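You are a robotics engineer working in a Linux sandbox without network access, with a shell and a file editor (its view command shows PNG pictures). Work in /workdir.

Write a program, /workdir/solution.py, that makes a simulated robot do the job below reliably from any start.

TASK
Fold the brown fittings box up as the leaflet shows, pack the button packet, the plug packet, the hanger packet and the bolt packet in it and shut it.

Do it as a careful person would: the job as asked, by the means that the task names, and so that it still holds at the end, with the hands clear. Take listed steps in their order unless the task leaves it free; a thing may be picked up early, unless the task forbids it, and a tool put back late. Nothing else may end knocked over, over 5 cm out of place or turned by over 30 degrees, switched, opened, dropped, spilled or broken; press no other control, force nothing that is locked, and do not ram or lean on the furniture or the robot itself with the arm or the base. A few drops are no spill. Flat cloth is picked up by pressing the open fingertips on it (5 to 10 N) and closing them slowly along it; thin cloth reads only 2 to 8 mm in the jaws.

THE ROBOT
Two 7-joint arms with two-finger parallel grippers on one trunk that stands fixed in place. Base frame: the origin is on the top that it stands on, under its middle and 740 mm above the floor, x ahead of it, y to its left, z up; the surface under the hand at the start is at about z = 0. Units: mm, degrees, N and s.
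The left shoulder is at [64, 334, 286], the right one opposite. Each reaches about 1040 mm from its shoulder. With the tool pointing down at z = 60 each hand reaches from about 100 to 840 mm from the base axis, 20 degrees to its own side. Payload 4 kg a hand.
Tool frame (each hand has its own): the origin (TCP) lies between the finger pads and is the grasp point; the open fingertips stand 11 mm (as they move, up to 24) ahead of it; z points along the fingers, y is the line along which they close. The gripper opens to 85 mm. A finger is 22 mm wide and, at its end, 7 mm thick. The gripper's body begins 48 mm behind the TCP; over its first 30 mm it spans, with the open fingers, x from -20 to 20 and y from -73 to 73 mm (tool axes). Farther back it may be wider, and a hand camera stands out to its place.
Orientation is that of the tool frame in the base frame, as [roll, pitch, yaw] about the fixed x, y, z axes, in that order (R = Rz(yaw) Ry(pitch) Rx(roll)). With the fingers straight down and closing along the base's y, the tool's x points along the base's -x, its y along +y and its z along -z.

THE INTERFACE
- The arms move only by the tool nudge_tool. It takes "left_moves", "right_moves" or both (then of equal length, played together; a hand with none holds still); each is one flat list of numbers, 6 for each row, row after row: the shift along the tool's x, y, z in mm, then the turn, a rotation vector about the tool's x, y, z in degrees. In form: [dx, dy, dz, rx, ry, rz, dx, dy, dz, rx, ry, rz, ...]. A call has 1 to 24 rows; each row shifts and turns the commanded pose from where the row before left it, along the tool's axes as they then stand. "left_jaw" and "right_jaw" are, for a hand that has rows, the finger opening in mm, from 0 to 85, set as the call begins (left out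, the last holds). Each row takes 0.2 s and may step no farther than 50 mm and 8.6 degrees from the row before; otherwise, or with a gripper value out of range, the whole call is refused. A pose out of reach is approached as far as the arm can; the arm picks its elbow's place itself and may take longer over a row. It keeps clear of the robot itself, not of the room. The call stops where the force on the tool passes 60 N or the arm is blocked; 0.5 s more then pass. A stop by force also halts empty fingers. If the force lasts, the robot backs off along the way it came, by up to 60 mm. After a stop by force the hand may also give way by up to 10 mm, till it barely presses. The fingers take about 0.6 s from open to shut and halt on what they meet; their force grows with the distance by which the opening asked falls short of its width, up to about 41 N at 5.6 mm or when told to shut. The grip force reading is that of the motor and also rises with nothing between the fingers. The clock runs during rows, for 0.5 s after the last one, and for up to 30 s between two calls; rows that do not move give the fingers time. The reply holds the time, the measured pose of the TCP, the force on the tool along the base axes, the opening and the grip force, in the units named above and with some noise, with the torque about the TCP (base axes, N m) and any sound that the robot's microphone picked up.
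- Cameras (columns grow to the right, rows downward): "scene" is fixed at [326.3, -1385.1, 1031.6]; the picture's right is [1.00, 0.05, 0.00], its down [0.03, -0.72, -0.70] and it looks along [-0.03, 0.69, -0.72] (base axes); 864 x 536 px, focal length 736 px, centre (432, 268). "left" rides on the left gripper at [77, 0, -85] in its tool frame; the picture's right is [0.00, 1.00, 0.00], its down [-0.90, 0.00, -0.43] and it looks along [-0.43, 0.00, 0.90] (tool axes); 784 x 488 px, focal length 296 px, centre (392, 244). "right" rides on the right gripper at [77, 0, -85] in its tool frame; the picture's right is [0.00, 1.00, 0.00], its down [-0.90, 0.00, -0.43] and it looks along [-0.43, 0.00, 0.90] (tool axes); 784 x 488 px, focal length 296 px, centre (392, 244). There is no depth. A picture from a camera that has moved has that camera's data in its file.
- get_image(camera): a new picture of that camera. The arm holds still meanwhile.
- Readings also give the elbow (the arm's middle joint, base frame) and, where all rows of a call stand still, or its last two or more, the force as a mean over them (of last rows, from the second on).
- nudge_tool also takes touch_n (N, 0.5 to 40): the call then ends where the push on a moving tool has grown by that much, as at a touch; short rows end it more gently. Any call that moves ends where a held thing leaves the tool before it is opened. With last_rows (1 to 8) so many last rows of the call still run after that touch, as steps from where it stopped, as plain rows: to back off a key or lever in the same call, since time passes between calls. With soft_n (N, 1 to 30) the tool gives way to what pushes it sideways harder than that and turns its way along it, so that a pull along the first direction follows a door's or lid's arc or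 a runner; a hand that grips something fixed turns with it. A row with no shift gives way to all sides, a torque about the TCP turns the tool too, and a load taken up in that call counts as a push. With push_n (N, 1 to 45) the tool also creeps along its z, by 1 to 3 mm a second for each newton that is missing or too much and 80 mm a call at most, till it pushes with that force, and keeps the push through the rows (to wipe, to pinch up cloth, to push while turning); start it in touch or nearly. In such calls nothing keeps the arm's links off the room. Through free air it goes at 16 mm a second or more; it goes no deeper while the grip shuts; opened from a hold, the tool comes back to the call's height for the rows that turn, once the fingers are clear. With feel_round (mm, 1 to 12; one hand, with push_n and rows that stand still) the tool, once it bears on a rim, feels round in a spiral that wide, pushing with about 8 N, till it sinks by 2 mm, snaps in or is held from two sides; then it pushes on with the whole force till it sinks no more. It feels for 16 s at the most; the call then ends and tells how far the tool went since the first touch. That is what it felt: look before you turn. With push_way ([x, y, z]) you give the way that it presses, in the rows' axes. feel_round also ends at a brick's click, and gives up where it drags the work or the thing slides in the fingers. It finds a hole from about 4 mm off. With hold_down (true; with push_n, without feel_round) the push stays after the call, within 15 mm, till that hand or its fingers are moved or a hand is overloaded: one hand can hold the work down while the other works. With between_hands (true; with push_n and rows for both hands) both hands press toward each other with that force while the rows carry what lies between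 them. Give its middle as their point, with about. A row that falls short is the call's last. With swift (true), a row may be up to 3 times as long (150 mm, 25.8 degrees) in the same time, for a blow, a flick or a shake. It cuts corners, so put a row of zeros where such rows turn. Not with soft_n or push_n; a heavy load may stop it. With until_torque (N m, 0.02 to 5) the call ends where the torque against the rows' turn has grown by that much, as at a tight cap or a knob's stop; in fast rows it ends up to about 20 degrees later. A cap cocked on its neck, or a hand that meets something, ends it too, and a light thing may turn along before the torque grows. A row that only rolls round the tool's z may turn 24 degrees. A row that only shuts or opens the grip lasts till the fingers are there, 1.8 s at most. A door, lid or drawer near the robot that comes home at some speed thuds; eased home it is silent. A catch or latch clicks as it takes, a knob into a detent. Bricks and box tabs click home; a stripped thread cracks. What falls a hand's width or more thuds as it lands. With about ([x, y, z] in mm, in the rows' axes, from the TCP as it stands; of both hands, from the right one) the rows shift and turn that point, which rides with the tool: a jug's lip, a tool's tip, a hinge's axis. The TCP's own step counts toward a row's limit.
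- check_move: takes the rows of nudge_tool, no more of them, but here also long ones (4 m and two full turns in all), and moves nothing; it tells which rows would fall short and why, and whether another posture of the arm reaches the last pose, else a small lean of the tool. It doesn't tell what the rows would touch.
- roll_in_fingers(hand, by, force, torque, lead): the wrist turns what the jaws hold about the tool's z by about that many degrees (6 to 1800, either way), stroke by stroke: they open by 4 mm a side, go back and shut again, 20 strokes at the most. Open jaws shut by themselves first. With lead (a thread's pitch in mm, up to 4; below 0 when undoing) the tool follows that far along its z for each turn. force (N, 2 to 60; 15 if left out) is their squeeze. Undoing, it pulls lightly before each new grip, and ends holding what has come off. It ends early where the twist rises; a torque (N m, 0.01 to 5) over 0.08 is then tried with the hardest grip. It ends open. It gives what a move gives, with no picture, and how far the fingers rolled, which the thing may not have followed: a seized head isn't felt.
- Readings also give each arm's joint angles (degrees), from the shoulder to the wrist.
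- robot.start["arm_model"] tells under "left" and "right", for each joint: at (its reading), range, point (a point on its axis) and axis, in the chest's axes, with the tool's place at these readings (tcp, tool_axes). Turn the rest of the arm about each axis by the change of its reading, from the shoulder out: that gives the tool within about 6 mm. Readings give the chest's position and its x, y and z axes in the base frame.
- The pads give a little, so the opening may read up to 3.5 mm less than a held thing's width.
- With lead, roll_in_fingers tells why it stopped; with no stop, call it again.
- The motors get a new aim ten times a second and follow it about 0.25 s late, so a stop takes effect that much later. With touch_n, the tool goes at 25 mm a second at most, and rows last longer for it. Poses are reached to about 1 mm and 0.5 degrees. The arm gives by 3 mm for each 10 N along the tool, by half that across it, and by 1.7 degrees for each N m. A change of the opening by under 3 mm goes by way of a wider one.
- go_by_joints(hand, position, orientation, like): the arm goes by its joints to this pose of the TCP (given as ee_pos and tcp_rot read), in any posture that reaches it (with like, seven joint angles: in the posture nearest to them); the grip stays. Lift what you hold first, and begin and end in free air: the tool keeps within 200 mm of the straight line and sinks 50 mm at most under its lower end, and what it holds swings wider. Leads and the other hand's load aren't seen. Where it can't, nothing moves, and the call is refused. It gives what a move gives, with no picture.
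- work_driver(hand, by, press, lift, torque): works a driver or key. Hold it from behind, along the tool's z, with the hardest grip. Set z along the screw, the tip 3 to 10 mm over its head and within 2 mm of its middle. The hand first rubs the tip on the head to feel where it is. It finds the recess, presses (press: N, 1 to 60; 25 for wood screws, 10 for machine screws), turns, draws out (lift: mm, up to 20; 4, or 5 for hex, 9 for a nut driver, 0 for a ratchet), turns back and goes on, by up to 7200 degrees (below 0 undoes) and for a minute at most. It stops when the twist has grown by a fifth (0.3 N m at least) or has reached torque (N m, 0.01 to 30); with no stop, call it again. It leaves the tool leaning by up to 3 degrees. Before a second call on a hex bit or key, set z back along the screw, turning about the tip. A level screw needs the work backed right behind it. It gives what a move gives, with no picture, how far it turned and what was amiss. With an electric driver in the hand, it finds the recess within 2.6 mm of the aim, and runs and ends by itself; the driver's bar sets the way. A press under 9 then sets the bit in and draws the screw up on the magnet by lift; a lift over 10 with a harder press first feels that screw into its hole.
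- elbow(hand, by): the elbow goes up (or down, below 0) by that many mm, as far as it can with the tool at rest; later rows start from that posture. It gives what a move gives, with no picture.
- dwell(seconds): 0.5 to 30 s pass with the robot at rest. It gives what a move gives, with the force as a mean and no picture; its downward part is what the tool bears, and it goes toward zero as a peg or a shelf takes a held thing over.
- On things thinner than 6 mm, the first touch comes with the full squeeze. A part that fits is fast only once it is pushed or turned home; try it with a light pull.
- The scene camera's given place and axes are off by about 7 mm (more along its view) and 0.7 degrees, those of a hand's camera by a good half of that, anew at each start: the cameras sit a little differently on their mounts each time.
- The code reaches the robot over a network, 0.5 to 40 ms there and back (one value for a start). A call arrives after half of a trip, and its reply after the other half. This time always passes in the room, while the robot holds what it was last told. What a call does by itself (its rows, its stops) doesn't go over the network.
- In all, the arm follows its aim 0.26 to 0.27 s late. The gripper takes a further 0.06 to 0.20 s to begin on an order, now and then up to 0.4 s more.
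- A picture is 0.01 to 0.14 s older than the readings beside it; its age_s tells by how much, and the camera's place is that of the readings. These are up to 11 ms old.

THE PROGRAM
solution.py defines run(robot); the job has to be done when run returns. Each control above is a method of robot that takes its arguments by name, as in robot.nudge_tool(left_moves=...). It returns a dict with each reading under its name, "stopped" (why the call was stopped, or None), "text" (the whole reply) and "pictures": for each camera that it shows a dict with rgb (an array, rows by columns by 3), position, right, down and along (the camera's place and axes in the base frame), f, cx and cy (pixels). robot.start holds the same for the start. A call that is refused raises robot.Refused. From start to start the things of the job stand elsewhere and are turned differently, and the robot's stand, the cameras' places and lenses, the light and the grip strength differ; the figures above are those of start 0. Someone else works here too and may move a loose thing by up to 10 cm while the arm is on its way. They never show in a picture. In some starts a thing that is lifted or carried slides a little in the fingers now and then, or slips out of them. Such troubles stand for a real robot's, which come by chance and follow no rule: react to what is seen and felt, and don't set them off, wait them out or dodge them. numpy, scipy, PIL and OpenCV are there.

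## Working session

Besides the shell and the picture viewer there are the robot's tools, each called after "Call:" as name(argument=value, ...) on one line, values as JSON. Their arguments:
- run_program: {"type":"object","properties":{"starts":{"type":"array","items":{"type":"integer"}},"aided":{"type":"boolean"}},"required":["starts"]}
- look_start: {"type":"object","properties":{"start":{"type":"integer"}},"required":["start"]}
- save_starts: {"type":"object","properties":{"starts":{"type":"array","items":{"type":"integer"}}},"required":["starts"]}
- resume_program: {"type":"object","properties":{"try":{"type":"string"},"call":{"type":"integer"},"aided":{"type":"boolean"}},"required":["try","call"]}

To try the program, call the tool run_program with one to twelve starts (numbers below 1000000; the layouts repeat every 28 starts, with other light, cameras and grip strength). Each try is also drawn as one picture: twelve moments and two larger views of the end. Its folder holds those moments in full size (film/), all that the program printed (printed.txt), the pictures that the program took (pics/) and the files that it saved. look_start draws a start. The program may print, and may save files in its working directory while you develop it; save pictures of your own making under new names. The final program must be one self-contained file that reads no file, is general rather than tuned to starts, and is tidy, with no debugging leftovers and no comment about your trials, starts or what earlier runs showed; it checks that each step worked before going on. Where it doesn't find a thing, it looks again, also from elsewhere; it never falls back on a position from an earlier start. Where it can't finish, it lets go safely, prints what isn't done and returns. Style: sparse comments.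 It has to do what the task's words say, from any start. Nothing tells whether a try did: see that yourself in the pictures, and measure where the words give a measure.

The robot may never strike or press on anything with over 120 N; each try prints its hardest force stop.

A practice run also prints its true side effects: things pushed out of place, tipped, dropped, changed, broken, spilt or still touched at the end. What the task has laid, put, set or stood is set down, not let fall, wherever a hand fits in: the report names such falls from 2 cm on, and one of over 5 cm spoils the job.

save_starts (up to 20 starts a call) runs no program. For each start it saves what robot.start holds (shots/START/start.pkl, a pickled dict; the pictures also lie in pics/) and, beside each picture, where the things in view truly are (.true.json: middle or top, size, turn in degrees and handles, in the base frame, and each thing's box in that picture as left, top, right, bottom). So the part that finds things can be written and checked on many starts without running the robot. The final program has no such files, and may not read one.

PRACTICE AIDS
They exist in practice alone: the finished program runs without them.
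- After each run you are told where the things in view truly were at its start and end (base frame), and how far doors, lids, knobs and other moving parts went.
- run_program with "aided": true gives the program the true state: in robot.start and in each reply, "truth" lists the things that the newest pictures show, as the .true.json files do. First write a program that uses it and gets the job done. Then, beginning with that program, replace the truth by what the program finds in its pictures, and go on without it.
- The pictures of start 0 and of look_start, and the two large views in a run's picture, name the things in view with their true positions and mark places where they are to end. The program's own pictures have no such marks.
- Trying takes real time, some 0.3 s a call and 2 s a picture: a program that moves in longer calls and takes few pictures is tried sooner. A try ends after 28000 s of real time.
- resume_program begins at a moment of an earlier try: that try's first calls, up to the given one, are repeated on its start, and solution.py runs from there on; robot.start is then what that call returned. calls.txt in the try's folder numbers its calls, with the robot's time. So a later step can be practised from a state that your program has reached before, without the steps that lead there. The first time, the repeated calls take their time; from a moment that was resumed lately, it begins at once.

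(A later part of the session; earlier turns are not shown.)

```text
truly, at the start (base frame, mm): brown fittings box middle [260.0, -448.0, 2.0], turned 32.0 degrees; button packet middle [477.0, -369.0, 10.0], turned -180.0 degrees; brown fittings box inside top [259.0, -446.0, 3.0], turned 32.0 degrees; plug packet middle [547.0, -682.0, 9.0], turned 39.0 degrees; hanger packet middle [539.0, -538.0, 9.0], turned -112.0 degrees; bolt packet middle [389.0, -676.0, 9.0], turned 107.0 degrees; brown fittings box inner wall middle [349.0, -590.0, 2.0], turned to -0.0 degrees (shut 90.0, open 0.0); brown fittings box wall top middle [333.0, -565.0, 2.0], turned to -0.0 degrees (shut 90.0, open 0.0); brown fittings box front wall middle [318.0, -540.0, 2.0], turned to -0.0 degrees (shut 90.0, open 0.0); brown fittings box right front ear middle [413.0, -479.0, 2.0], turned to -0.0 degrees (shut 90.0, open 0.0); box leaflet middle [511.0, -147.0, 133.0], turned -49.0 degrees; brown fittings box left front ear middle [221.0, -599.0, 2.0], turned to -0.0 degrees (shut 90.0, open 0.0); brown fittings box right side middle [356.0, -388.0, 2.0], turned to -0.0 degrees (shut 90.0, open 0.0); brown fittings box left side middle [164.0, -508.0, 2.0], turned to -0.0 degrees (shut 90.0, open 0.0); brown fittings box right lid wing middle [234.0, -211.0, 2.0], turned to 0.0 degrees (shut 90.0, open 0.0); brown fittings box back wall middle [203.0, -356.0, 2.0], turned to -0.0 degrees (shut 90.0, open 0.0)
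truly, at the end (base frame, mm): brown fittings box middle [420.0, -405.0, 2.0], turned -178.0 degrees; button packet middle [458.0, -441.0, 13.0], turned -177.0 degrees; plug packet middle [385.0, -441.0, 12.0], turned 3.0 degrees; hanger packet middle [457.0, -379.0, 12.0], turned -179.0 degrees; bolt packet middle [381.0, -381.0, 12.0], turned 2.0 degrees; brown fittings box lid middle [420.0, -412.0, 55.0], turned to 92.3 degrees (shut 90.0, open 0.0); brown fittings box wall top middle [417.0, -326.0, 55.0], turned to 85.1 degrees (shut 90.0, open 0.0); brown fittings box front wall middle [417.0, -323.0, 28.0], turned to 89.5 degrees (shut 90.0, open 0.0); brown fittings box lid flap middle [418.0, -335.0, 33.0], turned to 87.5 degrees (shut 90.0, open 0.0); brown fittings box inner wall middle [418.0, -330.0, 29.0], turned to 94.1 degrees (shut 90.0, open 0.0); brown fittings box right front ear middle [360.0, -328.0, 28.0], turned to 89.6 degrees (shut 90.0, open 0.0); brown fittings box right lid wing middle [339.0, -411.0, 34.0], turned to 91.7 degrees (shut 90.0, open 0.0); brown fittings box back wall middle [422.0, -487.0, 28.0], turned to 87.6 degrees (shut 90.0, open 0.0); box leaflet middle [511.0, -147.0, 133.0], turned -49.0 degrees; brown fittings box right side middle [333.0, -407.0, 28.0], turned to 89.4 degrees (shut 90.0, open 0.0); brown fittings box left side middle [507.0, -402.0, 28.0], turned to 89.4 degrees (shut 90.0, open 0.0)
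truly, parts that move: brown fittings box inner wall turns from 90 (shut) to 0 (open) degrees: -0 at the start, -0 to 110.2 on the way, 94.1 at the end; brown fittings box wall top turns from 90 (shut) to 0 (open) degrees: -0 at the start, -0.1 to 97.3 on the way, 85.1 at the end; brown fittings box front wall turns from 90 (shut) to 0 (open) degrees: -0 at the start, -0 to 90.7 on the way, 89.5 at the end; brown fittings box right front ear turns from 90 (shut) to 0 (open) degrees: -0 at the start, -0.5 to 132.9 on the way, 89.6 at the end; brown fittings box left front ear turns from 90 (shut) to 0 (open) degrees: -0 at the start, -0 to 133.2 on the way, 89.6 at the end; brown fittings box right side turns from 90 (shut) to 0 (open) degrees: -0 at the start, -0 to 134.4 on the way, 89.4 at the end; brown fittings box left side turns from 90 (shut) to 0 (open) degrees: -0 at the start, -0 to 134 on the way, 89.4 at the end; brown fittings box right lid wing turns from 90 (shut) to 0 (open) degrees: 0 at the start, 0 to 156.8 on the way, 91.7 at the end
Trying again: stopped (right hand): the held thing left the tool; the commanded pose is now the measured one

start 35: the program ran to its end; ended at 1251 s after 664 calls; force stops 0; side effects: none; picture: runs/067_start35/film.png
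truly, at the start (base frame, mm): brown fittings box middle [237.0, -405.0, 2.0], turned 70.0 degrees; button packet middle [484.0, -587.0, 10.0], turned -177.0 degrees; brown fittings box inside top [236.0, -404.0, 3.0], turned 70.0 degrees; plug packet middle [651.0, -557.0, 9.0], turned 131.0 degrees; hanger packet middle [533.0, -411.0, 9.0], turned -35.0 degrees; bolt packet middle [385.0, -651.0, 9.0], turned 27.0 degrees; brown fittings box inner wall middle [395.0, -463.0, 2.0], turned to -0.0 degrees (shut 90.0, open 0.0); brown fittings box wall top middle [367.0, -453.0, 2.0], turned to -0.0 degrees (shut 90.0, open 0.0); brown fittings box front wall middle [339.0, -443.0, 2.0], turned to -0.0 degrees (shut 90.0, open 0.0); brown fittings box left front ear middle [299.0, -548.0, 2.0], turned to -0.0 degrees (shut 90.0, open 0.0); brown fittings box right front ear middle [378.0, -336.0, 2.0], turned to -0.0 degrees (shut 90.0, open 0.0); box leaflet middle [574.0, -183.0, 133.0], turned -57.0 degrees; brown fittings box left side middle [198.0, -511.0, 2.0], turned to 0.0 degrees (shut 90.0, open 0.0); brown fittings box right side middle [277.0, -299.0, 2.0], turned to -0.0 degrees (shut 90.0, open 0.0); brown fittings box back wall middle [136.0, -367.0, 2.0], turned to -0.0 degrees (shut 90.0, open 0.0); brown fittings box right back ear middle [176.0, -262.0, 2.0], turned to 0.0 degrees (shut 90.0, open 0.0)
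truly, at the end (base frame, mm): brown fittings box middle [254.0, -15.0, 2.0], turned -180.0 degrees; button packet middle [286.0, -52.0, 13.0], turned 1.0 degrees; brown fittings box inside top [255.0, -17.0, 3.0], turned -180.0 degrees; plug packet middle [216.0, -50.0, 12.0], turned -179.0 degrees; hanger packet middle [286.0, 10.0, 12.0], turned 0.0 degrees; bolt packet middle [215.0, 9.0, 12.0], turned 0.0 degrees; brown fittings box lid middle [255.0, -22.0, 54.0], turned to 92.6 degrees (shut 90.0, open 0.0); brown fittings box wall top middle [254.0, 63.0, 55.0], turned to 86.9 degrees (shut 90.0, open 0.0); brown fittings box front wall middle [254.0, 67.0, 28.0], turned to 89.5 degrees (shut 90.0, open 0.0); brown fittings box lid flap middle [254.0, 55.0, 32.0], turned to 87.2 degrees (shut 90.0, open 0.0); brown fittings box inner wall middle [254.0, 59.0, 29.0], turned to 92.3 degrees (shut 90.0, open 0.0); brown fittings box left front ear middle [311.0, 64.0, 28.0], turned to 89.6 degrees (shut 90.0, open 0.0); brown fittings box back wall middle [255.0, -98.0, 28.0], turned to 87.6 degrees (shut 90.0, open 0.0); brown fittings box left lid wing middle [336.0, -19.0, 34.0], turned to 90.2 degrees (shut 90.0, open 0.0); brown fittings box right lid wing middle [173.0, -20.0, 34.0], turned to 91.6 degrees (shut 90.0, open 0.0); brown fittings box left back ear middle [313.0, -93.0, 28.0], turned to 89.5 degrees (shut 90.0, open 0.0)
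truly, parts that move: brown fittings box inner wall turns from 90 (shut) to 0 (open) degrees: -0 at the start, -0.2 to 111 on the way, 92.3 at the end; brown fittings box wall top turns from 90 (shut) to 0 (open) degrees: -0 at the start, -0 to 97.8 on the way, 86.9 at the end; brown fittings box front wall turns from 90 (shut) to 0 (open) degrees: -0 at the start, -0 to 90.9 on the way, 89.5 at the end; brown fittings box left front ear turns from 90 (shut) to 0 (open) degrees: -0 at the start, -1.2 to 135.1 on the way, 89.6 at the end; brown fittings box right front ear turns from 90 (shut) to 0 (open) degrees: -0 at the start, -1.7 to 132.2 on the way, 89.6 at the end; brown fittings box left side turns from 90 (shut) to 0 (open) degrees: 0 at the start, 0 to 134.9 on the way, 89.3 at the end; brown fittings box right side turns from 90 (shut) to 0 (open) degrees: -0 at the start, -0 to 135.2 on the way, 89.3 at the end; brown fittings box back wall turns from 90 (shut) to 0 (open) degrees: -0 at the start, -0.2 to 90.5 on the way, 87.6 at the end
Trying again: the card's edge slipped off the finger

start 38: the program ran to its end; ended at 1226 s after 634 calls; force stops 0; side effects: none; picture: runs/067_start38/film.png
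truly, at the start (base frame, mm): brown fittings box middle [221.0, -134.0, 2.0], turned -159.0 degrees; brown fittings box inside top [221.0, -136.0, 3.0], turned -159.0 degrees; plug packet middle [128.0, 113.0, 9.0], turned -112.0 degrees; hanger packet middle [248.0, 146.0, 9.0], turned 22.0 degrees; bolt packet middle [14.0, 116.0, 9.0], turned -116.0 degrees; brown fittings box left back ear middle [365.0, -193.0, 2.0], turned to 0.0 degrees (shut 90.0, open 0.0); brown fittings box left side middle [326.0, -93.0, 2.0], turned to 0.0 degrees (shut 90.0, open 0.0); brown fittings box left lid wing middle [395.0, -296.0, 2.0], turned to 0.0 degrees (shut 90.0, open 0.0); brown fittings box left front ear middle [286.0, 7.0, 2.0], turned to -0.0 degrees (shut 90.0, open 0.0); brown fittings box back wall middle [260.0, -235.0, 2.0], turned to -0.0 degrees (shut 90.0, open 0.0); brown fittings box lid middle [298.0, -331.0, 2.0], turned to -0.0 degrees (shut 90.0, open 0.0); brown fittings box front wall middle [181.0, -33.0, 2.0], turned to -0.0 degrees (shut 90.0, open 0.0); brown fittings box wall top middle [170.0, -5.0, 2.0], turned to -0.0 degrees (shut 90.0, open 0.0); brown fittings box inner wall middle [159.0, 22.0, 2.0], turned to -0.0 degrees (shut 90.0, open 0.0); brown fittings box lid flap middle [334.0, -422.0, 2.0], turned to 0.0 degrees (shut 90.0, open 0.0); brown fittings box right back ear middle [155.0, -275.0, 2.0], turned to 0.0 degrees (shut 90.0, open 0.0)
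truly, at the end (base frame, mm): brown fittings box middle [239.0, 147.0, 2.0], turned -178.0 degrees; button packet middle [275.0, 115.0, 13.0], turned -178.0 degrees; plug packet middle [202.0, 112.0, 12.0], turned -178.0 degrees; hanger packet middle [272.0, 173.0, 12.0], turned -178.0 degrees; bolt packet middle [197.0, 171.0, 12.0], turned -178.0 degrees; brown fittings box wall top middle [236.0, 225.0, 55.0], turned to 88.0 degrees (shut 90.0, open 0.0); brown fittings box lid middle [240.0, 140.0, 54.0], turned to 92.8 degrees (shut 90.0, open 0.0); brown fittings box front wall middle [236.0, 229.0, 28.0], turned to 89.5 degrees (shut 90.0, open 0.0); brown fittings box inner wall middle [236.0, 222.0, 29.0], turned to 91.3 degrees (shut 90.0, open 0.0); brown fittings box lid flap middle [237.0, 217.0, 31.0], turned to 87.0 degrees (shut 90.0, open 0.0); brown fittings box left front ear middle [294.0, 228.0, 28.0], turned to 89.6 degrees (shut 90.0, open 0.0); brown fittings box left lid wing middle [321.0, 146.0, 33.0], turned to 90.5 degrees (shut 90.0, open 0.0); brown fittings box back wall middle [242.0, 64.0, 28.0], turned to 87.7 degrees (shut 90.0, open 0.0); brown fittings box left side middle [326.0, 150.0, 28.0], turned to 89.4 degrees (shut 90.0, open 0.0); brown fittings box left back ear middle [300.0, 71.0, 28.0], turned to 89.6 degrees (shut 90.0, open 0.0); brown fittings box right side middle [153.0, 144.0, 28.0], turned to 89.6 degrees (shut 90.0, open 0.0)
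truly, parts that move: brown fittings box left back ear turns from 90 (shut) to 0 (open) degrees: 0 at the start, -0.3 to 150.4 on the way, 89.6 at the end; brown fittings box left side turns from 90 (shut) to 0 (open) degrees: 0 at the start, 0 to 134.3 on the way, 89.4 at the end; brown fittings box left lid wing turns from 90 (shut) to 0 (open) degrees: 0 at the start, 0 to 157 on the way, 90.5 at the end; brown fittings box left front ear turns from 90 (shut) to 0 (open) degrees: -0 at the start, -0.3 to 131.1 on the way, 89.6 at the end; brown fittings box back wall turns from 90 (shut) to 0 (open) degrees: -0 at the start, -0.2 to 90.5 on the way, 87.7 at the end; brown fittings box lid turns from 90 (shut) to 0 (open) degrees: -0 at the start, -15.7 to 92.8 on the way, 92.8 at the end; brown fittings box front wall turns from 90 (shut) to 0 (open) degrees: -0 at the start, -0 to 91 on the way, 89.5 at the end; brown fittings box wall top turns from 90 (shut) to 0 (open) degrees: -0 at the start, -0.1 to 97.3 on the way, 88 at the end

start 40: the program ran to its end; ended at 1286 s after 651 calls; force stops 0; side effects: none; picture: runs/067_start40/film.png
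truly, at the start (base frame, mm): brown fittings box middle [239.0, -396.0, 2.0], turned 56.0 degrees; button packet middle [519.0, -648.0, 10.0], turned 167.0 degrees; brown fittings box inside top [238.0, -395.0, 3.0], turned 56.0 degrees; plug packet middle [516.0, -516.0, 9.0], turned 142.0 degrees; hanger packet middle [645.0, -544.0, 9.0], turned -87.0 degrees; bolt packet middle [380.0, -697.0, 9.0], turned 44.0 degrees; box leaflet middle [471.0, -169.0, 133.0], turned -47.0 degrees; brown fittings box inner wall middle [379.0, -489.0, 2.0], turned to -0.0 degrees (shut 90.0, open 0.0); brown fittings box wall top middle [354.0, -473.0, 2.0], turned to -0.0 degrees (shut 90.0, open 0.0); brown fittings box front wall middle [329.0, -456.0, 2.0], turned to -0.0 degrees (shut 90.0, open 0.0); brown fittings box right front ear middle [391.0, -362.0, 2.0], turned to -0.0 degrees (shut 90.0, open 0.0); brown fittings box left front ear middle [266.0, -550.0, 2.0], turned to -0.0 degrees (shut 90.0, open 0.0); brown fittings box right side middle [302.0, -302.0, 2.0], turned to -0.0 degrees (shut 90.0, open 0.0); brown fittings box left side middle [176.0, -490.0, 2.0], turned to -0.0 degrees (shut 90.0, open 0.0); brown fittings box back wall middle [149.0, -336.0, 2.0], turned to -0.0 degrees (shut 90.0, open 0.0); brown fittings box right back ear middle [212.0, -243.0, 2.0], turned to 0.0 degrees (shut 90.0, open 0.0)
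truly, at the end (base frame, mm): brown fittings box middle [378.0, -429.0, 2.0], turned -174.0 degrees; button packet middle [419.0, -463.0, 13.0], turned 7.0 degrees; plug packet middle [343.0, -470.0, 12.0], turned -174.0 degrees; hanger packet middle [412.0, -402.0, 12.0], turned -174.0 degrees; bolt packet middle [333.0, -408.0, 12.0], turned -174.0 degrees; brown fittings box lid middle [378.0, -436.0, 54.0], turned to 92.5 degrees (shut 90.0, open 0.0); brown fittings box wall top middle [370.0, -351.0, 55.0], turned to 84.0 degrees (shut 90.0, open 0.0); brown fittings box front wall middle [369.0, -348.0, 28.0], turned to 89.5 degrees (shut 90.0, open 0.0); brown fittings box lid flap middle [371.0, -359.0, 32.0], turned to 87.2 degrees (shut 90.0, open 0.0); brown fittings box inner wall middle [370.0, -355.0, 29.0], turned to 95.2 degrees (shut 90.0, open 0.0); brown fittings box right front ear middle [312.0, -357.0, 28.0], turned to 89.6 degrees (shut 90.0, open 0.0); brown fittings box right lid wing middle [297.0, -441.0, 34.0], turned to 92.0 degrees (shut 90.0, open 0.0); brown fittings box back wall middle [386.0, -511.0, 28.0], turned to 87.6 degrees (shut 90.0, open 0.0); brown fittings box right back ear middle [328.0, -513.0, 28.0], turned to 89.5 degrees (shut 90.0, open 0.0); brown fittings box right side middle [291.0, -438.0, 28.0], turned to 89.3 degrees (shut 90.0, open 0.0); brown fittings box left back ear middle [443.0, -501.0, 28.0], turned to 89.5 degrees (shut 90.0, open 0.0)
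truly, parts that move: brown fittings box inner wall turns from 90 (shut) to 0 (open) degrees: -0 at the start, -0 to 110.5 on the way, 95.2 at the end; brown fittings box wall top turns from 90 (shut) to 0 (open) degrees: -0 at the start, -0 to 97.4 on the way, 84 at the end; brown fittings box front wall turns from 90 (shut) to 0 (open) degrees: -0 at the start, -0 to 90.6 on the way, 89.5 at the end; brown fittings box right front ear turns from 90 (shut) to 0 (open) degrees: -0 at the start, -0.8 to 131.9 on the way, 89.6 at the end; brown fittings box left front ear turns from 90 (shut) to 0 (open) degrees: -0 at the start, -1.7 to 134.5 on the way, 89.6 at the end; brown fittings box right side turns from 90 (shut) to 0 (open) degrees: -0 at the start, -0 to 134.6 on the way, 89.3 at the end; brown fittings box left side turns from 90 (shut) to 0 (open) degrees: -0 at the start, -0 to 135.2 on the way, 89.5 at the end; brown fittings box back wall turns from 90 (shut) to 0 (open) degrees: -0 at the start, -0.5 to 90.5 on the way, 87.6 at the end
```

```bash
cd /workdir; n=$(grep -n "^== (wing 1)" runs/067_start44/log.txt | head -1 | cut -d: -f1); ./lg 067 44 "$n,\$p" 140 | grep -v -E "^(packet|bear|hold|find_box)" | head -75
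```

```text
== (wing 1) call 398 t 769.1 cpu 68
with left 0 hold 38 [-26 179] at [365 -513 39]
check_box [0.8 -0.6 -0.2] sh 0.61 pic75 ERR [0.1 1.2 0.1]
check_box [0.8 -1.1 -0.0] sh 0.52 pic78 ERR [0.0 -0.1 0.1]
pry -0.76 9 1.41 106 224 1 e 8 -1 1 F 8 3 4 w 42.1 box [-0.0 0.1 -0.1]
pry -0.76 13 1.83 106 224 1 e 11 -1 1 F 11 3 4 w 42.4 box [-0.0 0.1 -0.1]
pry -0.76 15.7 2.55 105 224 1 e 13 -1 0 F 14 3 4 w 43.2 box [-0.0 0.1 -0.1]
lifted 89 223 35 e 11 -2 3 F 11 3 6 w 42.7 rlw=49 box [-0.0 0.1 -0.1]
bent 33 223 17 e 1 -2 2 F 3 0 0 w 40.9 rlw=157 box [2.0 0.1 -0.1]
FAILED the panel wasn't felt to bend call 427 t 823.7 cpu 68 perform < fold < advance < finish
== (right [226 -275 219]) call 454 t 840.2 cpu 72
check_box [-0.7 1.3 0.2] sh 0.61 pic100 ERR [0.3 0.9 0.3]
pinch -86 0 32 e 0 0 1 F 1 0 -1 w 3.1 wt=82 box [0.5 -1.5 -0.1]
carried [406 -515 67] [-44 35 -5.2 112 5.3 33 12] -86 0 32 e 0 0 1 F 0 0 0 w 3.1 box [0.2 -1.1 -0.1]
carried [395 -499 98] [-46 38 -13 108 14 36 32] -87 1 32 e -1 1 0 F 1 1 2 w 3.1 box [-0.6 -0.2 -0.0]
SHORT 467 row 1
elbow 6.8 [-43 37 -9.4 108 9.8 35 35]
carried [358 -448 128] [-40 36 -17 114 18 32 49] -87 1 32 e -1 1 0 F 0 -1 3 w 2.7 box [-0.1 -0.5 0.0]
carried [324 -402 155] [-34 34 -23 121 26 30 58] -86 -1 32 e 0 -1 0 F 0 1 1 w 2.7 box [0.6 -1.1 -0.1]
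SHORT 470 row 1
elbow 9.4 [-29 32 -15 122 17 28 66]
carried [287 -351 185] [-19 30 -21 130 26 24 72] -85 1 32 e 1 1 0 F 0 -1 2 w 2.7 box [0.8 -0.1 0.4]
SHORT 472 row 1
elbow 7.9 [-13 29 -13 130 16 22 82]
carried [250 -300 216] [3.5 27 -18 137 25 19 83] -86 0 31 e 0 0 0 F 0 0 0 w 2.7 box [0.6 -0.3 0.1]
carried [226 -275 219] [12 26 -16 140 26 17 77] -86 0 32 e 1 0 0 F -1 -1 2 w 2.7 box [0.2 -1.2 0.3]
SHORT 475 row 1
elbow 5.2 [14 26 -15 140 24 17 79]
== (wing 1) call 477 t 883.3 cpu 74
with right 0 hold 16 [-30 160] at [226 -275 219]
check_box [-3.9 1.3 0.4] sh 0.51 pic102 ERR [2.0 -2.3 0.1]
check_box [0.7 -1.3 0.1] sh 0.53 pic105 ERR [1.0 -2.3 0.3]
pry -0.86 9 7.9 99 245 2 e 1 0 1 F 4 1 0 w 41.3 rlw=119 box [-1.0 2.3 -0.3]
pry -0.86 13 11.3 96 245 2 e 2 0 1 F 4 1 1 w 41.7 rlw=123 box [-1.0 2.3 -0.3]
pry -0.86 17 15.6 92 245 2 e 1 -1 1 F 5 1 1 w 41.9 rlw=128 box [-1.0 2.3 -0.3]
lifted 78 244 34 e 1 -1 1 F 2 0 0 w 39.8 box [-1.0 2.3 -0.3]
FAILED the card's edge slipped off the finger call 504 t 928.8 cpu 74 pry < perform < fold < advance
== flap call 520 t 950.5 cpu 77
with right 0 hold 16 [-4.7 150] at [218 -269 -140]
check_box [0.0 0.2 -0.2] sh 0.55 pic117 ERR [1.7 -2.0 0.4]
check_box [0.2 -0.9 0.1] sh 0.50 pic120 ERR [1.5 -2.0 0.5]
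pry -0.56 9 1.26 0 312 4 e 0 8 3 F 2 11 -1 w 42.3 lf=3 box [-1.5 2.0 -0.5]
pry -0.56 11.6 1.65 -1 312 4 e -1 10 4 F 2 14 1 w 42.7 box [-1.5 2.0 -0.5]
lifted 0 294 38 e 0 5 5 F 0 7 6 w 41.7 lf=54 box [-1.5 2.0 -0.5]
bent -1 256 34 e -1 1 1 F 0 3 0 w 40.3 lf=116 box [-1.5 3.3 -0.5]
eased 0 155 5 e 2 3 8 F 1 2 8 w 0.0 lf=67 box [-1.0 2.8 -0.4]
== (wing 1) call 553 t 1011.7 cpu 78
with right 0 hold 27 [-23 182] at [219 -269 -141]
check_box [-0.3 0.8 0.1] sh 0.48 pic124 ERR [1.9 -2.0 0.5]
check_box [0.8 -2.0 -0.0] sh 0.46 pic127 ERR [2.0 -2.1 0.5]
pry -0.46 9 7.9 99 245 2 e 1 0 1 F 7 0 5 w 41.3 rlw=119 box [-2.0 2.1 -0.5]
pry -0.46 13 11.3 96 245 2 e 2 0 1 F 7 0 5 w 41.9 rlw=123 box [-2.0 2.1 -0.5]
pry -0.46 17 15.4 92 245 2 e 2 0 1 F 6 1 5 w 42.4 rlw=127 box [-2.0 2.1 -0.5]
lifted 76 245 32 e -1 0 -1 F 1 0 1 w 40.0 rlw=129 box [-2.0 2.1 -0.5]
FAILED the card's edge slipped off the finger call 577 t 1048.6 cpu 78 pry < perform < fold < advance
park button right 22.0 [200 80 120] 22.0 0
picked button (0 0) 1 -1 5 e 1 -1 0 F 1 1 0 w 39.8 rlw=92 box [-429 406 -143]
put button -1 0 5 e 0 0 0 F 0 1 -1 w 39.8 box [-308 156 99]
park bolt right 22.0 [720 -500 0.0] 22.0 0
picked bolt (0 0) 1 1 5 e 1 1 0 F -1 -1 0 w 35.8 box [20 518 159]
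put bolt 0 -1 5 e 0 0 0 F 1 -1 -1 w 35.8 box [-501 235 -141]
== (right [506 -455 79]) call 631 t 1145.3 cpu 85
check_box [0.9 -0.0 -0.1] sh 0.54 pic144 ERR [0.7 -1.1 0.4]
pinch -86 -1 31 e 0 -1 -1 F 1 0 1 w 2.9 box [0.7 1.3 0.1]
carried [453 -475 -167] [-14 42 0.9 95 -0.8 42 118] -87 1 31 e -1 1 0 F -1 1 -1 w 2.9 box [0.1 3.3 0.2]
carried [463 -475 -200] [-15 44 8.5 91 -8.5 45 97] -86 1 31 e 0 1 0 F -1 -1 -1 w 2.9 box [0.5 3.6 -0.0]
carried [471 -475 -229] [-14 45 17 92 -16 46 79] -86 -1 31 e 0 -1 -1 F -1 1 0 w 2.9 box [0.5 0.9 0.4]
carried [479 -475 -258] [-12 44 25 96 -24 45 60] -87 0 31 e -1 0 0 F -1 -1 -2 w 2.9 box [-0.7 2.6 0.3]
SHORT 646 row 1
elbow 7.6 [-16 43 19 96 -19 44 55]
carried [506 -455 -281] [-10 42 25 100 -24 43 36] -87 0 31 e 0 0 -1 F 0 -1 0 w 2.9 box [0.2 3.0 0.0]
SHORT 648 row 1
elbow 9.9 [-16 41 16 100 -16 42 29]
== (wing 1) call 650 t 1181.2 cpu 85
with left 0 hold 27 [-23 182] at [506 -455 -281]
```

```bash
cd /workdir && sed -n '/^def shows_card/,/^def /p' src/c_vision.py; sed -n '/^def points_on/,$p' src/b_box.py; sed -n '/^def crease_ranges/,/^def /p' src/b_box.py; grep -h "FAILED" runs/06[0-7]_*/log.txt | sed -E 's/call [0-9]+ t [0-9.]+ cpu [0-9]+//; s/row [0-9]+/row/; s/(left|right) (hand|arm)//; s/; the commanded pose is now the measured one//' | cut -c1-140 | sort | uniq -c | sort -rn
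```

```text
def shows_card(views, points, shape, box):
    """Whether card is seen at these points of the box frame, where the shape has none."""
    brown = []
    for view in views:
        pixels = view.project(apply(box, points))
        cover = cv2.dilate(covered(view, shape, box), np.ones((5, 5)))
        pixels = pixels[(sample(cover, pixels) == 0) & (sample(view.lit, pixels) > 0.99)]
        if len(pixels) > 0.15 * len(points):
            brown.append(np.mean(brownness(sample(view.rgb, pixels) / view.mounts.white[view.camera]) > 0.3))
    return min(brown, default=0) > 0.7


def silhouette(view, shape, box):
def points_on(name, poses):
    points = outline(PANELS[name].corners, 8)[0]
    return apply(poses[name], np.vstack([points * k + points.mean(0) * (1 - k) for k in (0.3, 0.55, 0.8)]))


def sprung_lids():
    """Points on the lid and its flap where they stand if the box springs open."""
    for back, lid in ((10, 45), (45, 50), (75, 56), (88, 68)):
        poses = panel_poses(dict.fromkeys(PANELS, 0) | {"back": back, "lid": lid, "flap": 66})
        yield from (points_on(name, poses) for name in ("lid", "flap"))


class Shape:
    """The card at one stage of the job, in the box frame."""

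    def __init__(self, done):
        ranges = crease_ranges(done)
        extremes = [panel_poses({name: span[i if name in EARS else j] for name, span in ranges.items()})
                    for i, j in product((0, 1), repeat=2)]
        self.poses = panel_poses({name: np.mean(span) for name, span in ranges.items()})
        self.faces, edges, directions, cloud = [], [], [], []
        for name, panel in PANELS.items():
            firm = all(np.allclose(self.poses[name], poses[name]) for poses in extremes)
            points, outward = outline(panel.corners, 6)
            for poses in extremes[:1 if firm else 4]:
                self.faces += [apply(poses[name], at_height(panel.corners, z)) for z in (0, CARD)]
                cloud.append(apply(poses[name], points + Z * CARD / 2))
            if firm:
                T = self.poses[name]
                edges.append(np.stack([apply(T, points), apply(T, points + Z * CARD)], 1))
                directions.append(np.stack([outward, np.cross(Z, outward)], 1) @ T[:3, :3].T)
        self.edges, self.directions, cloud = np.vstack(edges), np.vstack(directions), np.vstack(cloud)
        standing = cloud[cloud[:, 2] > 6]
        self.tree = cKDTree(np.vstack([standing, -Z * 1000]))
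        self.shadow, self.standing = hull(cloud), hull(standing)

    def gap(self, centres, radii):
        return (self.tree.query(centres, distance_upper_bound=90)[0] - radii).min(-1) - CARD / 2

    def flat_outline(self):
        """Points and normals along the free edges of what still lies flat."""
        flat = [panel.corners for name, panel in PANELS.items() if self.poses[name][2, 2] > 0.9]
        points, normals = (np.vstack(part) for part in zip(*(outline(corners, 8) for corners in flat)))
        free = [all(cv2.pointPolygonTest(np.float32(corners), tuple(q[:2]), False) < 0 for corners in flat)
                for q in points + normals * 8]
        return points[free], normals[free]


def hull(points):
    """Points on the table along the convex outline of these."""
    if len(points) == 0:
        return points
    corners = cv2.approxPolyDP(cv2.convexHull(np.float32(points[:, :2])), 3, True)[:, 0]
    return np.vstack([at_height(corners, 0), outline(corners, 30)[0]])


@cache
def shape_after(done):
    return Shape(done)


def crease_ranges(done):
    """Least and greatest angle of each crease, once the steps in done are done."""
    ranges = {name: (0, 0) for name in PANELS}
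    for names, span in ((SIDES, (66, 92)), (EARS, (62, 98)), (WINGS, (76, 100)), (["flap"], (54, 84))):
        ranges.update({name: span for name in names if name in done})
    if "front" in done:
        ranges["front"] = (10, 32)
    if "inner" in done:
        ranges.update({name: (90, 90) for name in SIDES + EARS[:2] + ["front", "top", "inner"]})
    if "back" in done:
        ranges["back"] = (4, 24)
    if "lid crease" in done:
        ranges["lid"] = (0, 55)
    if "lid" in done:
        ranges.update({name: (90, 90) for name in PANELS if name != "base"})
    return ranges


def panel_poses(angles):
     13 FAILED the box isn't where it was  check_box < approach < take_hold < fold
     13 FAILED the  found no way  travel < travel < hover < aim_at_packet
     13 FAILED stopped in row (): the arm was blocked  play < move < perform < take_hold
      8 FAILED the card's edge slipped off the finger  pry < perform < fold < advance
      6 FAILED the tabs didn't click home  perform < fold < advance < finish
      5 FAILED stopped (): the held thing left the tool  jump < travel < shift_packet < park
      5 FAILED stopped (): the held thing left the tool  jump < travel < shift_packet < pack
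      5 FAILED something was in the 's way  lower < land < pry < perform
      4 FAILED stopped in row (): the arm was blocked (hand on something outside)  play < move < perform < take_hold
      3 FAILED stopped in row (): the held thing left the tool  play < move < perform < fold
      2 FAILED the plug packet isn't between the fingers  shift_packet < pack < advance < finish
      2 FAILED the hanger packet isn't between the fingers  shift_packet < pack < advance < finish
      2 FAILED stopped in row (): the held thing left the tool  play < move < shift_packet < park
      2 FAILED stopped in row (): the force on the tool passed its limit at 60 N (the readings are from after the stop)  play < move < perform < fol
      1 FAILED the panel wasn't felt to bend  perform < fold < advance < finish
      1 FAILED the inner wall jammed  perform < fold < advance < finish
      1 FAILED the button packet isn't between the fingers  shift_packet < park < advance < finish
      1 FAILED the button packet isn't between the fingers  shift_packet < pack < advance < finish
      1 FAILED the bolt packet isn't between the fingers  shift_packet < park < advance < finish
      1 FAILED the bolt packet isn't between the fingers  shift_packet < pack < advance < finish
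      1 FAILED the  found no way  travel < travel < shift_packet < park
      1 FAILED stopped in row (): the held thing left the tool  play < move < shift_packet < pack
      1 FAILED stopped in row (): the force on the tool passed its limit at 60 N (the readings are from after the stop)  play < move < grip < shift_
```

```bash
cd /workdir && grep -n "FAILED" runs/06[1-7]_*/log.txt | grep -v -E "064_start(39|50)|067_start44|jump < travel|between the fingers" | sed -E 's/runs.//; s/.log.txt//; s/call [0-9]+ t [0-9.]+ cpu [0-9]+//; s/; the commanded pose is now the measured one//; s/FAILED//' | cut -c1-150
```

```text
061_start16:267: the right arm found no way  travel < travel < hover < aim_at_packet
061_start16:275: the right arm found no way  travel < travel < hover < aim_at_packet
061_start16:279: the right arm found no way  travel < travel < hover < aim_at_packet
061_start16:287: the right arm found no way  travel < travel < hover < aim_at_packet
061_start16:295: the right arm found no way  travel < travel < hover < aim_at_packet
061_start16:303: the right arm found no way  travel < travel < hover < aim_at_packet
061_start2:194: stopped in row 12 (right hand): the force on the tool passed its limit at 60 N (the readings are from after the stop)  play < move < p
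061_start22:46: stopped in row 1 (right hand): the force on the tool passed its limit at 60 N (the readings are from after the stop)  play < move < gr
061_start22:170: the box isn't where it was  check_box < approach < take_hold < fold
061_start37:69: the box isn't where it was  check_box < approach < take_hold < fold
061_start37:83: the box isn't where it was  check_box < approach < take_hold < fold
064_start2:123: the tabs didn't click home  perform < fold < advance < finish
067_start35:27: the card's edge slipped off the finger  pry < perform < fold < advance
067_start39:126: the card's edge slipped off the finger  pry < perform < fold < advance
067_start39:149: the box isn't where it was  check_box < approach < take_hold < fold
067_start43:15: stopped in row 6 (left hand): the held thing left the tool  play < move < shift_packet < park
```

```bash
cd /workdir && ./lg 067 35 '8,44p' 130 | grep -v -E "^(packet|bear|find_box)"; ./lg 067 39 '106,160p' 130 | grep -v -E "^(packet|bear)"; ./lg 061 2 '180,194p' 140
```

```text
park button right 22.0 [520 -640 0.0] 22.0 0
picked button (0 0) 1 1 4 e 1 1 0 F 0 1 1 w 39.8 box [-234 194 67]
put button 0 -1 4 e 0 0 0 F 0 0 1 w 39.8 box [-283 235 70]
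park hanger right 18.3 [620 -700 0.0] 18.3 0
picked hanger (0 90) -1 0 -2 e 0 0 0 F 0 0 2 w 70.0 box [246 163 -76]
put hanger 0 0 2 e 0 0 0 F 1 0 0 w 70.0 box [-383 295 70]
== (side 1) call 47 t 138.2 cpu 54
with left 0 hold 27 [-31 -20] at [235 -404 70]
check_box [0.5 0.1 -0.1] sh 0.67 pic13 ERR [0.1 1.8 -0.2]
hold 40 -20 -20 7 e -1 0 4 F -6 0 41 w 0.0 box [-0.1 -1.8 0.2]
hold 40 -20 -20 7 e 3 0 4 F 0 -1 43 w 0.0 box [-0.1 -1.8 0.2]
check_box [0.3 -0.4 -0.0] sh 0.65 pic16 ERR [-0.2 1.4 -0.2]
pry -0.76 9 7.7 112 23 4 e 1 -1 4 F 3 0 6 w 40.3 box [0.2 -1.4 0.2]
pry -0.76 13 10.7 109 24 4 e 2 -1 4 F 4 1 8 w 41.0 box [0.2 -1.4 0.2]
pry -0.76 17 16.0 104 23 4 e 1 -2 3 F 3 -1 7 w 40.2 box [0.2 -1.4 0.2]
lifted 87 26 38 e 0 1 0 F 0 0 1 w 39.9 box [0.2 -1.4 0.2]
FAILED the card's edge slipped off the finger call 73 t 183.7 cpu 54 pry < perform < fold < advance
== (None [315 -384 70]) call 81 t 189.0 cpu 58
drag 68 -218 6 e -1 1 3 F -1 3 6 w 0.0 box [53 -94 5.1]
dragged right 16 [79 20 0.0] [315 -384 70]
drag 7 -112 3 e -1 -3 3 F -2 -2 8 w 0.0 box [6.4 5.9 0.4]
dragged right 0 [-5.7 7.5 0.0] [315 -384 75]
== (side 1) call 102 t 233.6 cpu 62
with left 0 hold 27 [-31 -20] at [315 -385 75]
check_box [0.7 0.1 -0.0] sh 0.79 pic28 ERR [-0.3 2.0 -0.0]

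check_box [-0.4 -0.2 0.0] sh 0.62 pic56 ERR [-0.2 1.3 0.3]
ear 68 49 38 e 2 0 1 F -1 1 0 w 0.0 rbe=151 rs=69 box [0.2 -1.3 -0.3]
side 102 50 36 e 2 0 0 F 0 1 -1 w 0.0 rbe=88 rs=88 box [0.2 -1.3 -0.3]
eased -20 -14 6 e 1 0 7 F -1 -1 5 w 0.2 rs=78 box [-0.2 -1.2 -0.3]
== front call 286 t 622.0 cpu 58
with right  hold 16 [4.7 -40] at [299 -360 41]
check_box [-0.8 0.9 0.1] sh 0.52 pic60 ERR [-0.9 1.7 0.4]
hold 27.9 0 -46 6 e -1 -2 7 F 4 5 28 w 0.0 box [-0.4 -3.2 -0.4]
hold 27.9 0 -46 6 e -3 -5 7 F 0 -2 28 w 0.0 box [-0.4 -3.2 -0.4]
check_box [0.9 -1.2 0.1] sh 0.77 pic63 ERR [0.3 1.8 0.4]
pry -1.41 9 4.3 89 -171 1 e 5 -1 2 F 7 0 -1 w 0.2 box [-1.1 -1.1 -1.5]
pry -1.41 11.5 6.0 87 -171 2 e 6 -1 3 F 8 0 0 w 0.2 box [-1.1 -1.1 -1.7]
pry -1.41 13.4 8.0 85 -171 2 e 5 -2 3 F 9 0 -1 w 0.2 box [-1.8 -0.5 -1.9]
lifted 80 -131 72 e 1 -1 1 F 1 1 -1 w 0.2 box [-1.8 -0.5 -2.6]
pry -1.31 9 7.3 85 -170 0 e 2 0 1 F 2 1 3 w 0.2 box [-1.8 -0.5 -2.6]
pry -1.31 13 8.6 84 -170 0 e 4 0 1 F 6 1 2 w 0.2 box [-1.8 -0.5 -2.6]
pry -1.31 17 10.8 82 -170 0 e 6 -1 1 F 9 1 0 w 0.2 box [-2.6 0.2 -2.8]
pry -1.31 19.6 14.0 79 -171 0 e 6 -2 1 F 8 -1 0 w 0.2 box [-2.6 0.2 -3.7]
lifted 72 -130 69 e -1 1 -2 F -1 2 0 w 0.2 fw=20 rs=76 box [-3.4 0.8 -4.9]
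FAILED the card's edge slipped off the finger call 319 t 685.1 cpu 59 pry < perform < fold < advance
find_box (([295 -354 36] 0.93 0.41) ([295 -354 36] 0.93 0.41)) sh 0.41 pic66 ERR [-0.1 1.4 0.4]
== front call 328 t 690.9 cpu 62
with right  hold 16 [4.7 -40] at [295 -354 36]
check_box [0.3 0.1 -0.1] sh 0.17 pic71 ERR [0.2 1.3 0.4]
hold 28.3 -1 -46 5 e -1 -1 7 F 1 6 28 w 0.0 box [-0.2 -1.3 -0.4]
hold 28.3 -1 -46 5 e -2 -5 7 F 1 0 28 w 0.0 box [-0.2 -1.3 -0.4]
check_box [-0.7 0.7 0.0] sh 0.41 pic74 ERR [0.1 2.3 0.4]
pry -1.21 9 1.91 91 -171 0 e 7 -1 1 F 7 -1 1 w 0.2 box [-0.1 -2.3 -0.4]
pry -1.21 12.4 4.9 88 -171 0 e 8 -1 1 F 6 -1 1 w 0.2 box [-0.9 -1.7 -1.3]
pry -1.21 16.4 8.7 84 -172 1 e 8 -2 2 F 7 -2 2 w 0.2 box [-1.7 -1.1 -2.4]
pry -1.21 19.1 10.6 82 -172 1 e 9 -2 1 F 8 -4 2 w 0.2 box [-1.7 -1.1 -2.7]
pry -1.21 20.9 12.3 80 -173 1 e 9 -3 1 F 9 -3 2 w 0.2 box [-2.5 -0.5 -3.3]
lifted 77 -133 72 e 5 -2 0 F 7 -2 -2 w 0.2 fw=65 iw=3 lfe=82 ls=77 rfe=81 rs=74 wt=4 box [-3.1 -1.3 -5.6]
eased -1 -42 6 e -2 -1 8 F -1 -1 9 w 0.0 fw=27 iw=1 lfe=79 rfe=76 wt=1 box [0.8 1.8 -5.3]
== inner call 359 t 737.3 cpu 63
with right -18 hold 28 [86 26] at [295 -353 36]
check_box [-2.5 3.0 -5.1] sh 0.88 pic76 ERR [-1.4 3.0 0.2]
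FAILED the box isn't where it was call 363 t 755.3 cpu 63 check_box < approach < take_hold < fold
find_box (([293 -350 31] 1.69 0.90) ([292 -350 31] 1.72 0.89)) sh 0.90 pic79 ERR [-1.2 2.9 0.3]
find_box (([293 -350 31] 1.29 0.80) ([293 -350 31] 1.29 0.80)) sh 0.80 pic81 ERR [-0.9 2.9 0.3]
== (right [402 -425 50]) call 372 t 759.8 cpu 67
check_box [0.4 0.2 -0.2] sh 0.79 pic86 ERR [-0.5 2.8 0.1]
pinch 86 1 33 e -1 1 1 F 0 1 3 w 2.7 fw=22 rfe=82 rs=89 box [-1.8 -2.7 0.0]
carried [402 -425 50] [-8.3 34 -6.0 114 7.2 32 -42] 86 -1 33 e 0 -1 1 F 0 2 3 w 2.7 box [-0.5 -4.0 -0.3]
== inner call 384 t 789.3 cpu 68

pry -0.66 9 3.1 104 225 1 e 6 0 1 F 9 0 3 w 41.9 box [0.3 -0.9 0.7]
pry -0.66 13 3.8 104 225 1 e 9 0 1 F 14 1 2 w 42.2 box [0.3 -0.9 0.7]
lifted 89 225 34 e 8 0 2 F 11 -2 6 w 42.1 rlw=48 box [0.3 -0.9 0.7]
bent 33 225 16 e 1 0 1 F 3 -2 3 w 40.3 rlw=158 box [3.3 -0.9 0.7]
eased -25 165 6 e -2 -2 6 F 3 0 4 w 0.0 rlw=93 box [-0.5 0.5 0.7]
== back call 493 t 945.9 cpu 88
with left  hold 27 [11 -15] at [254 105 -179]
check_box [-1.3 1.9 0.1] sh 0.92 pic93 ERR [0.9 -1.0 -0.6]
bear -1 -15 8 e -1 -2 6 F 0 1 11 w 0.0 box [-0.9 1.0 0.6]
hold 26 0 -15 7 e -1 -2 6 F 0 0 28 w 0.0 box [-0.9 1.0 0.6]
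hold 26 0 -15 7 e 0 -2 6 F -1 1 27 w 0.0 box [-0.9 1.0 0.6]
check_box [1.0 -1.3 0.1] sh 0.71 pic96 ERR [-0.0 0.3 -0.6]
pinch -82 225 27 e -1 0 1 F -1 0 2 w 2.7 llw=90 box [0.0 -0.3 0.1]
STOP 516 stopped in row 12 (right hand): the force on the tool passed its limit at 60 N (the readin [16 26 -31 119 -19 20 64] [87 45 3.6 107
FAILED stopped in row 12 (right hand): the force on the tool passed its limit at 60 N (the readings are from after the stop) call 516 t 989.
```

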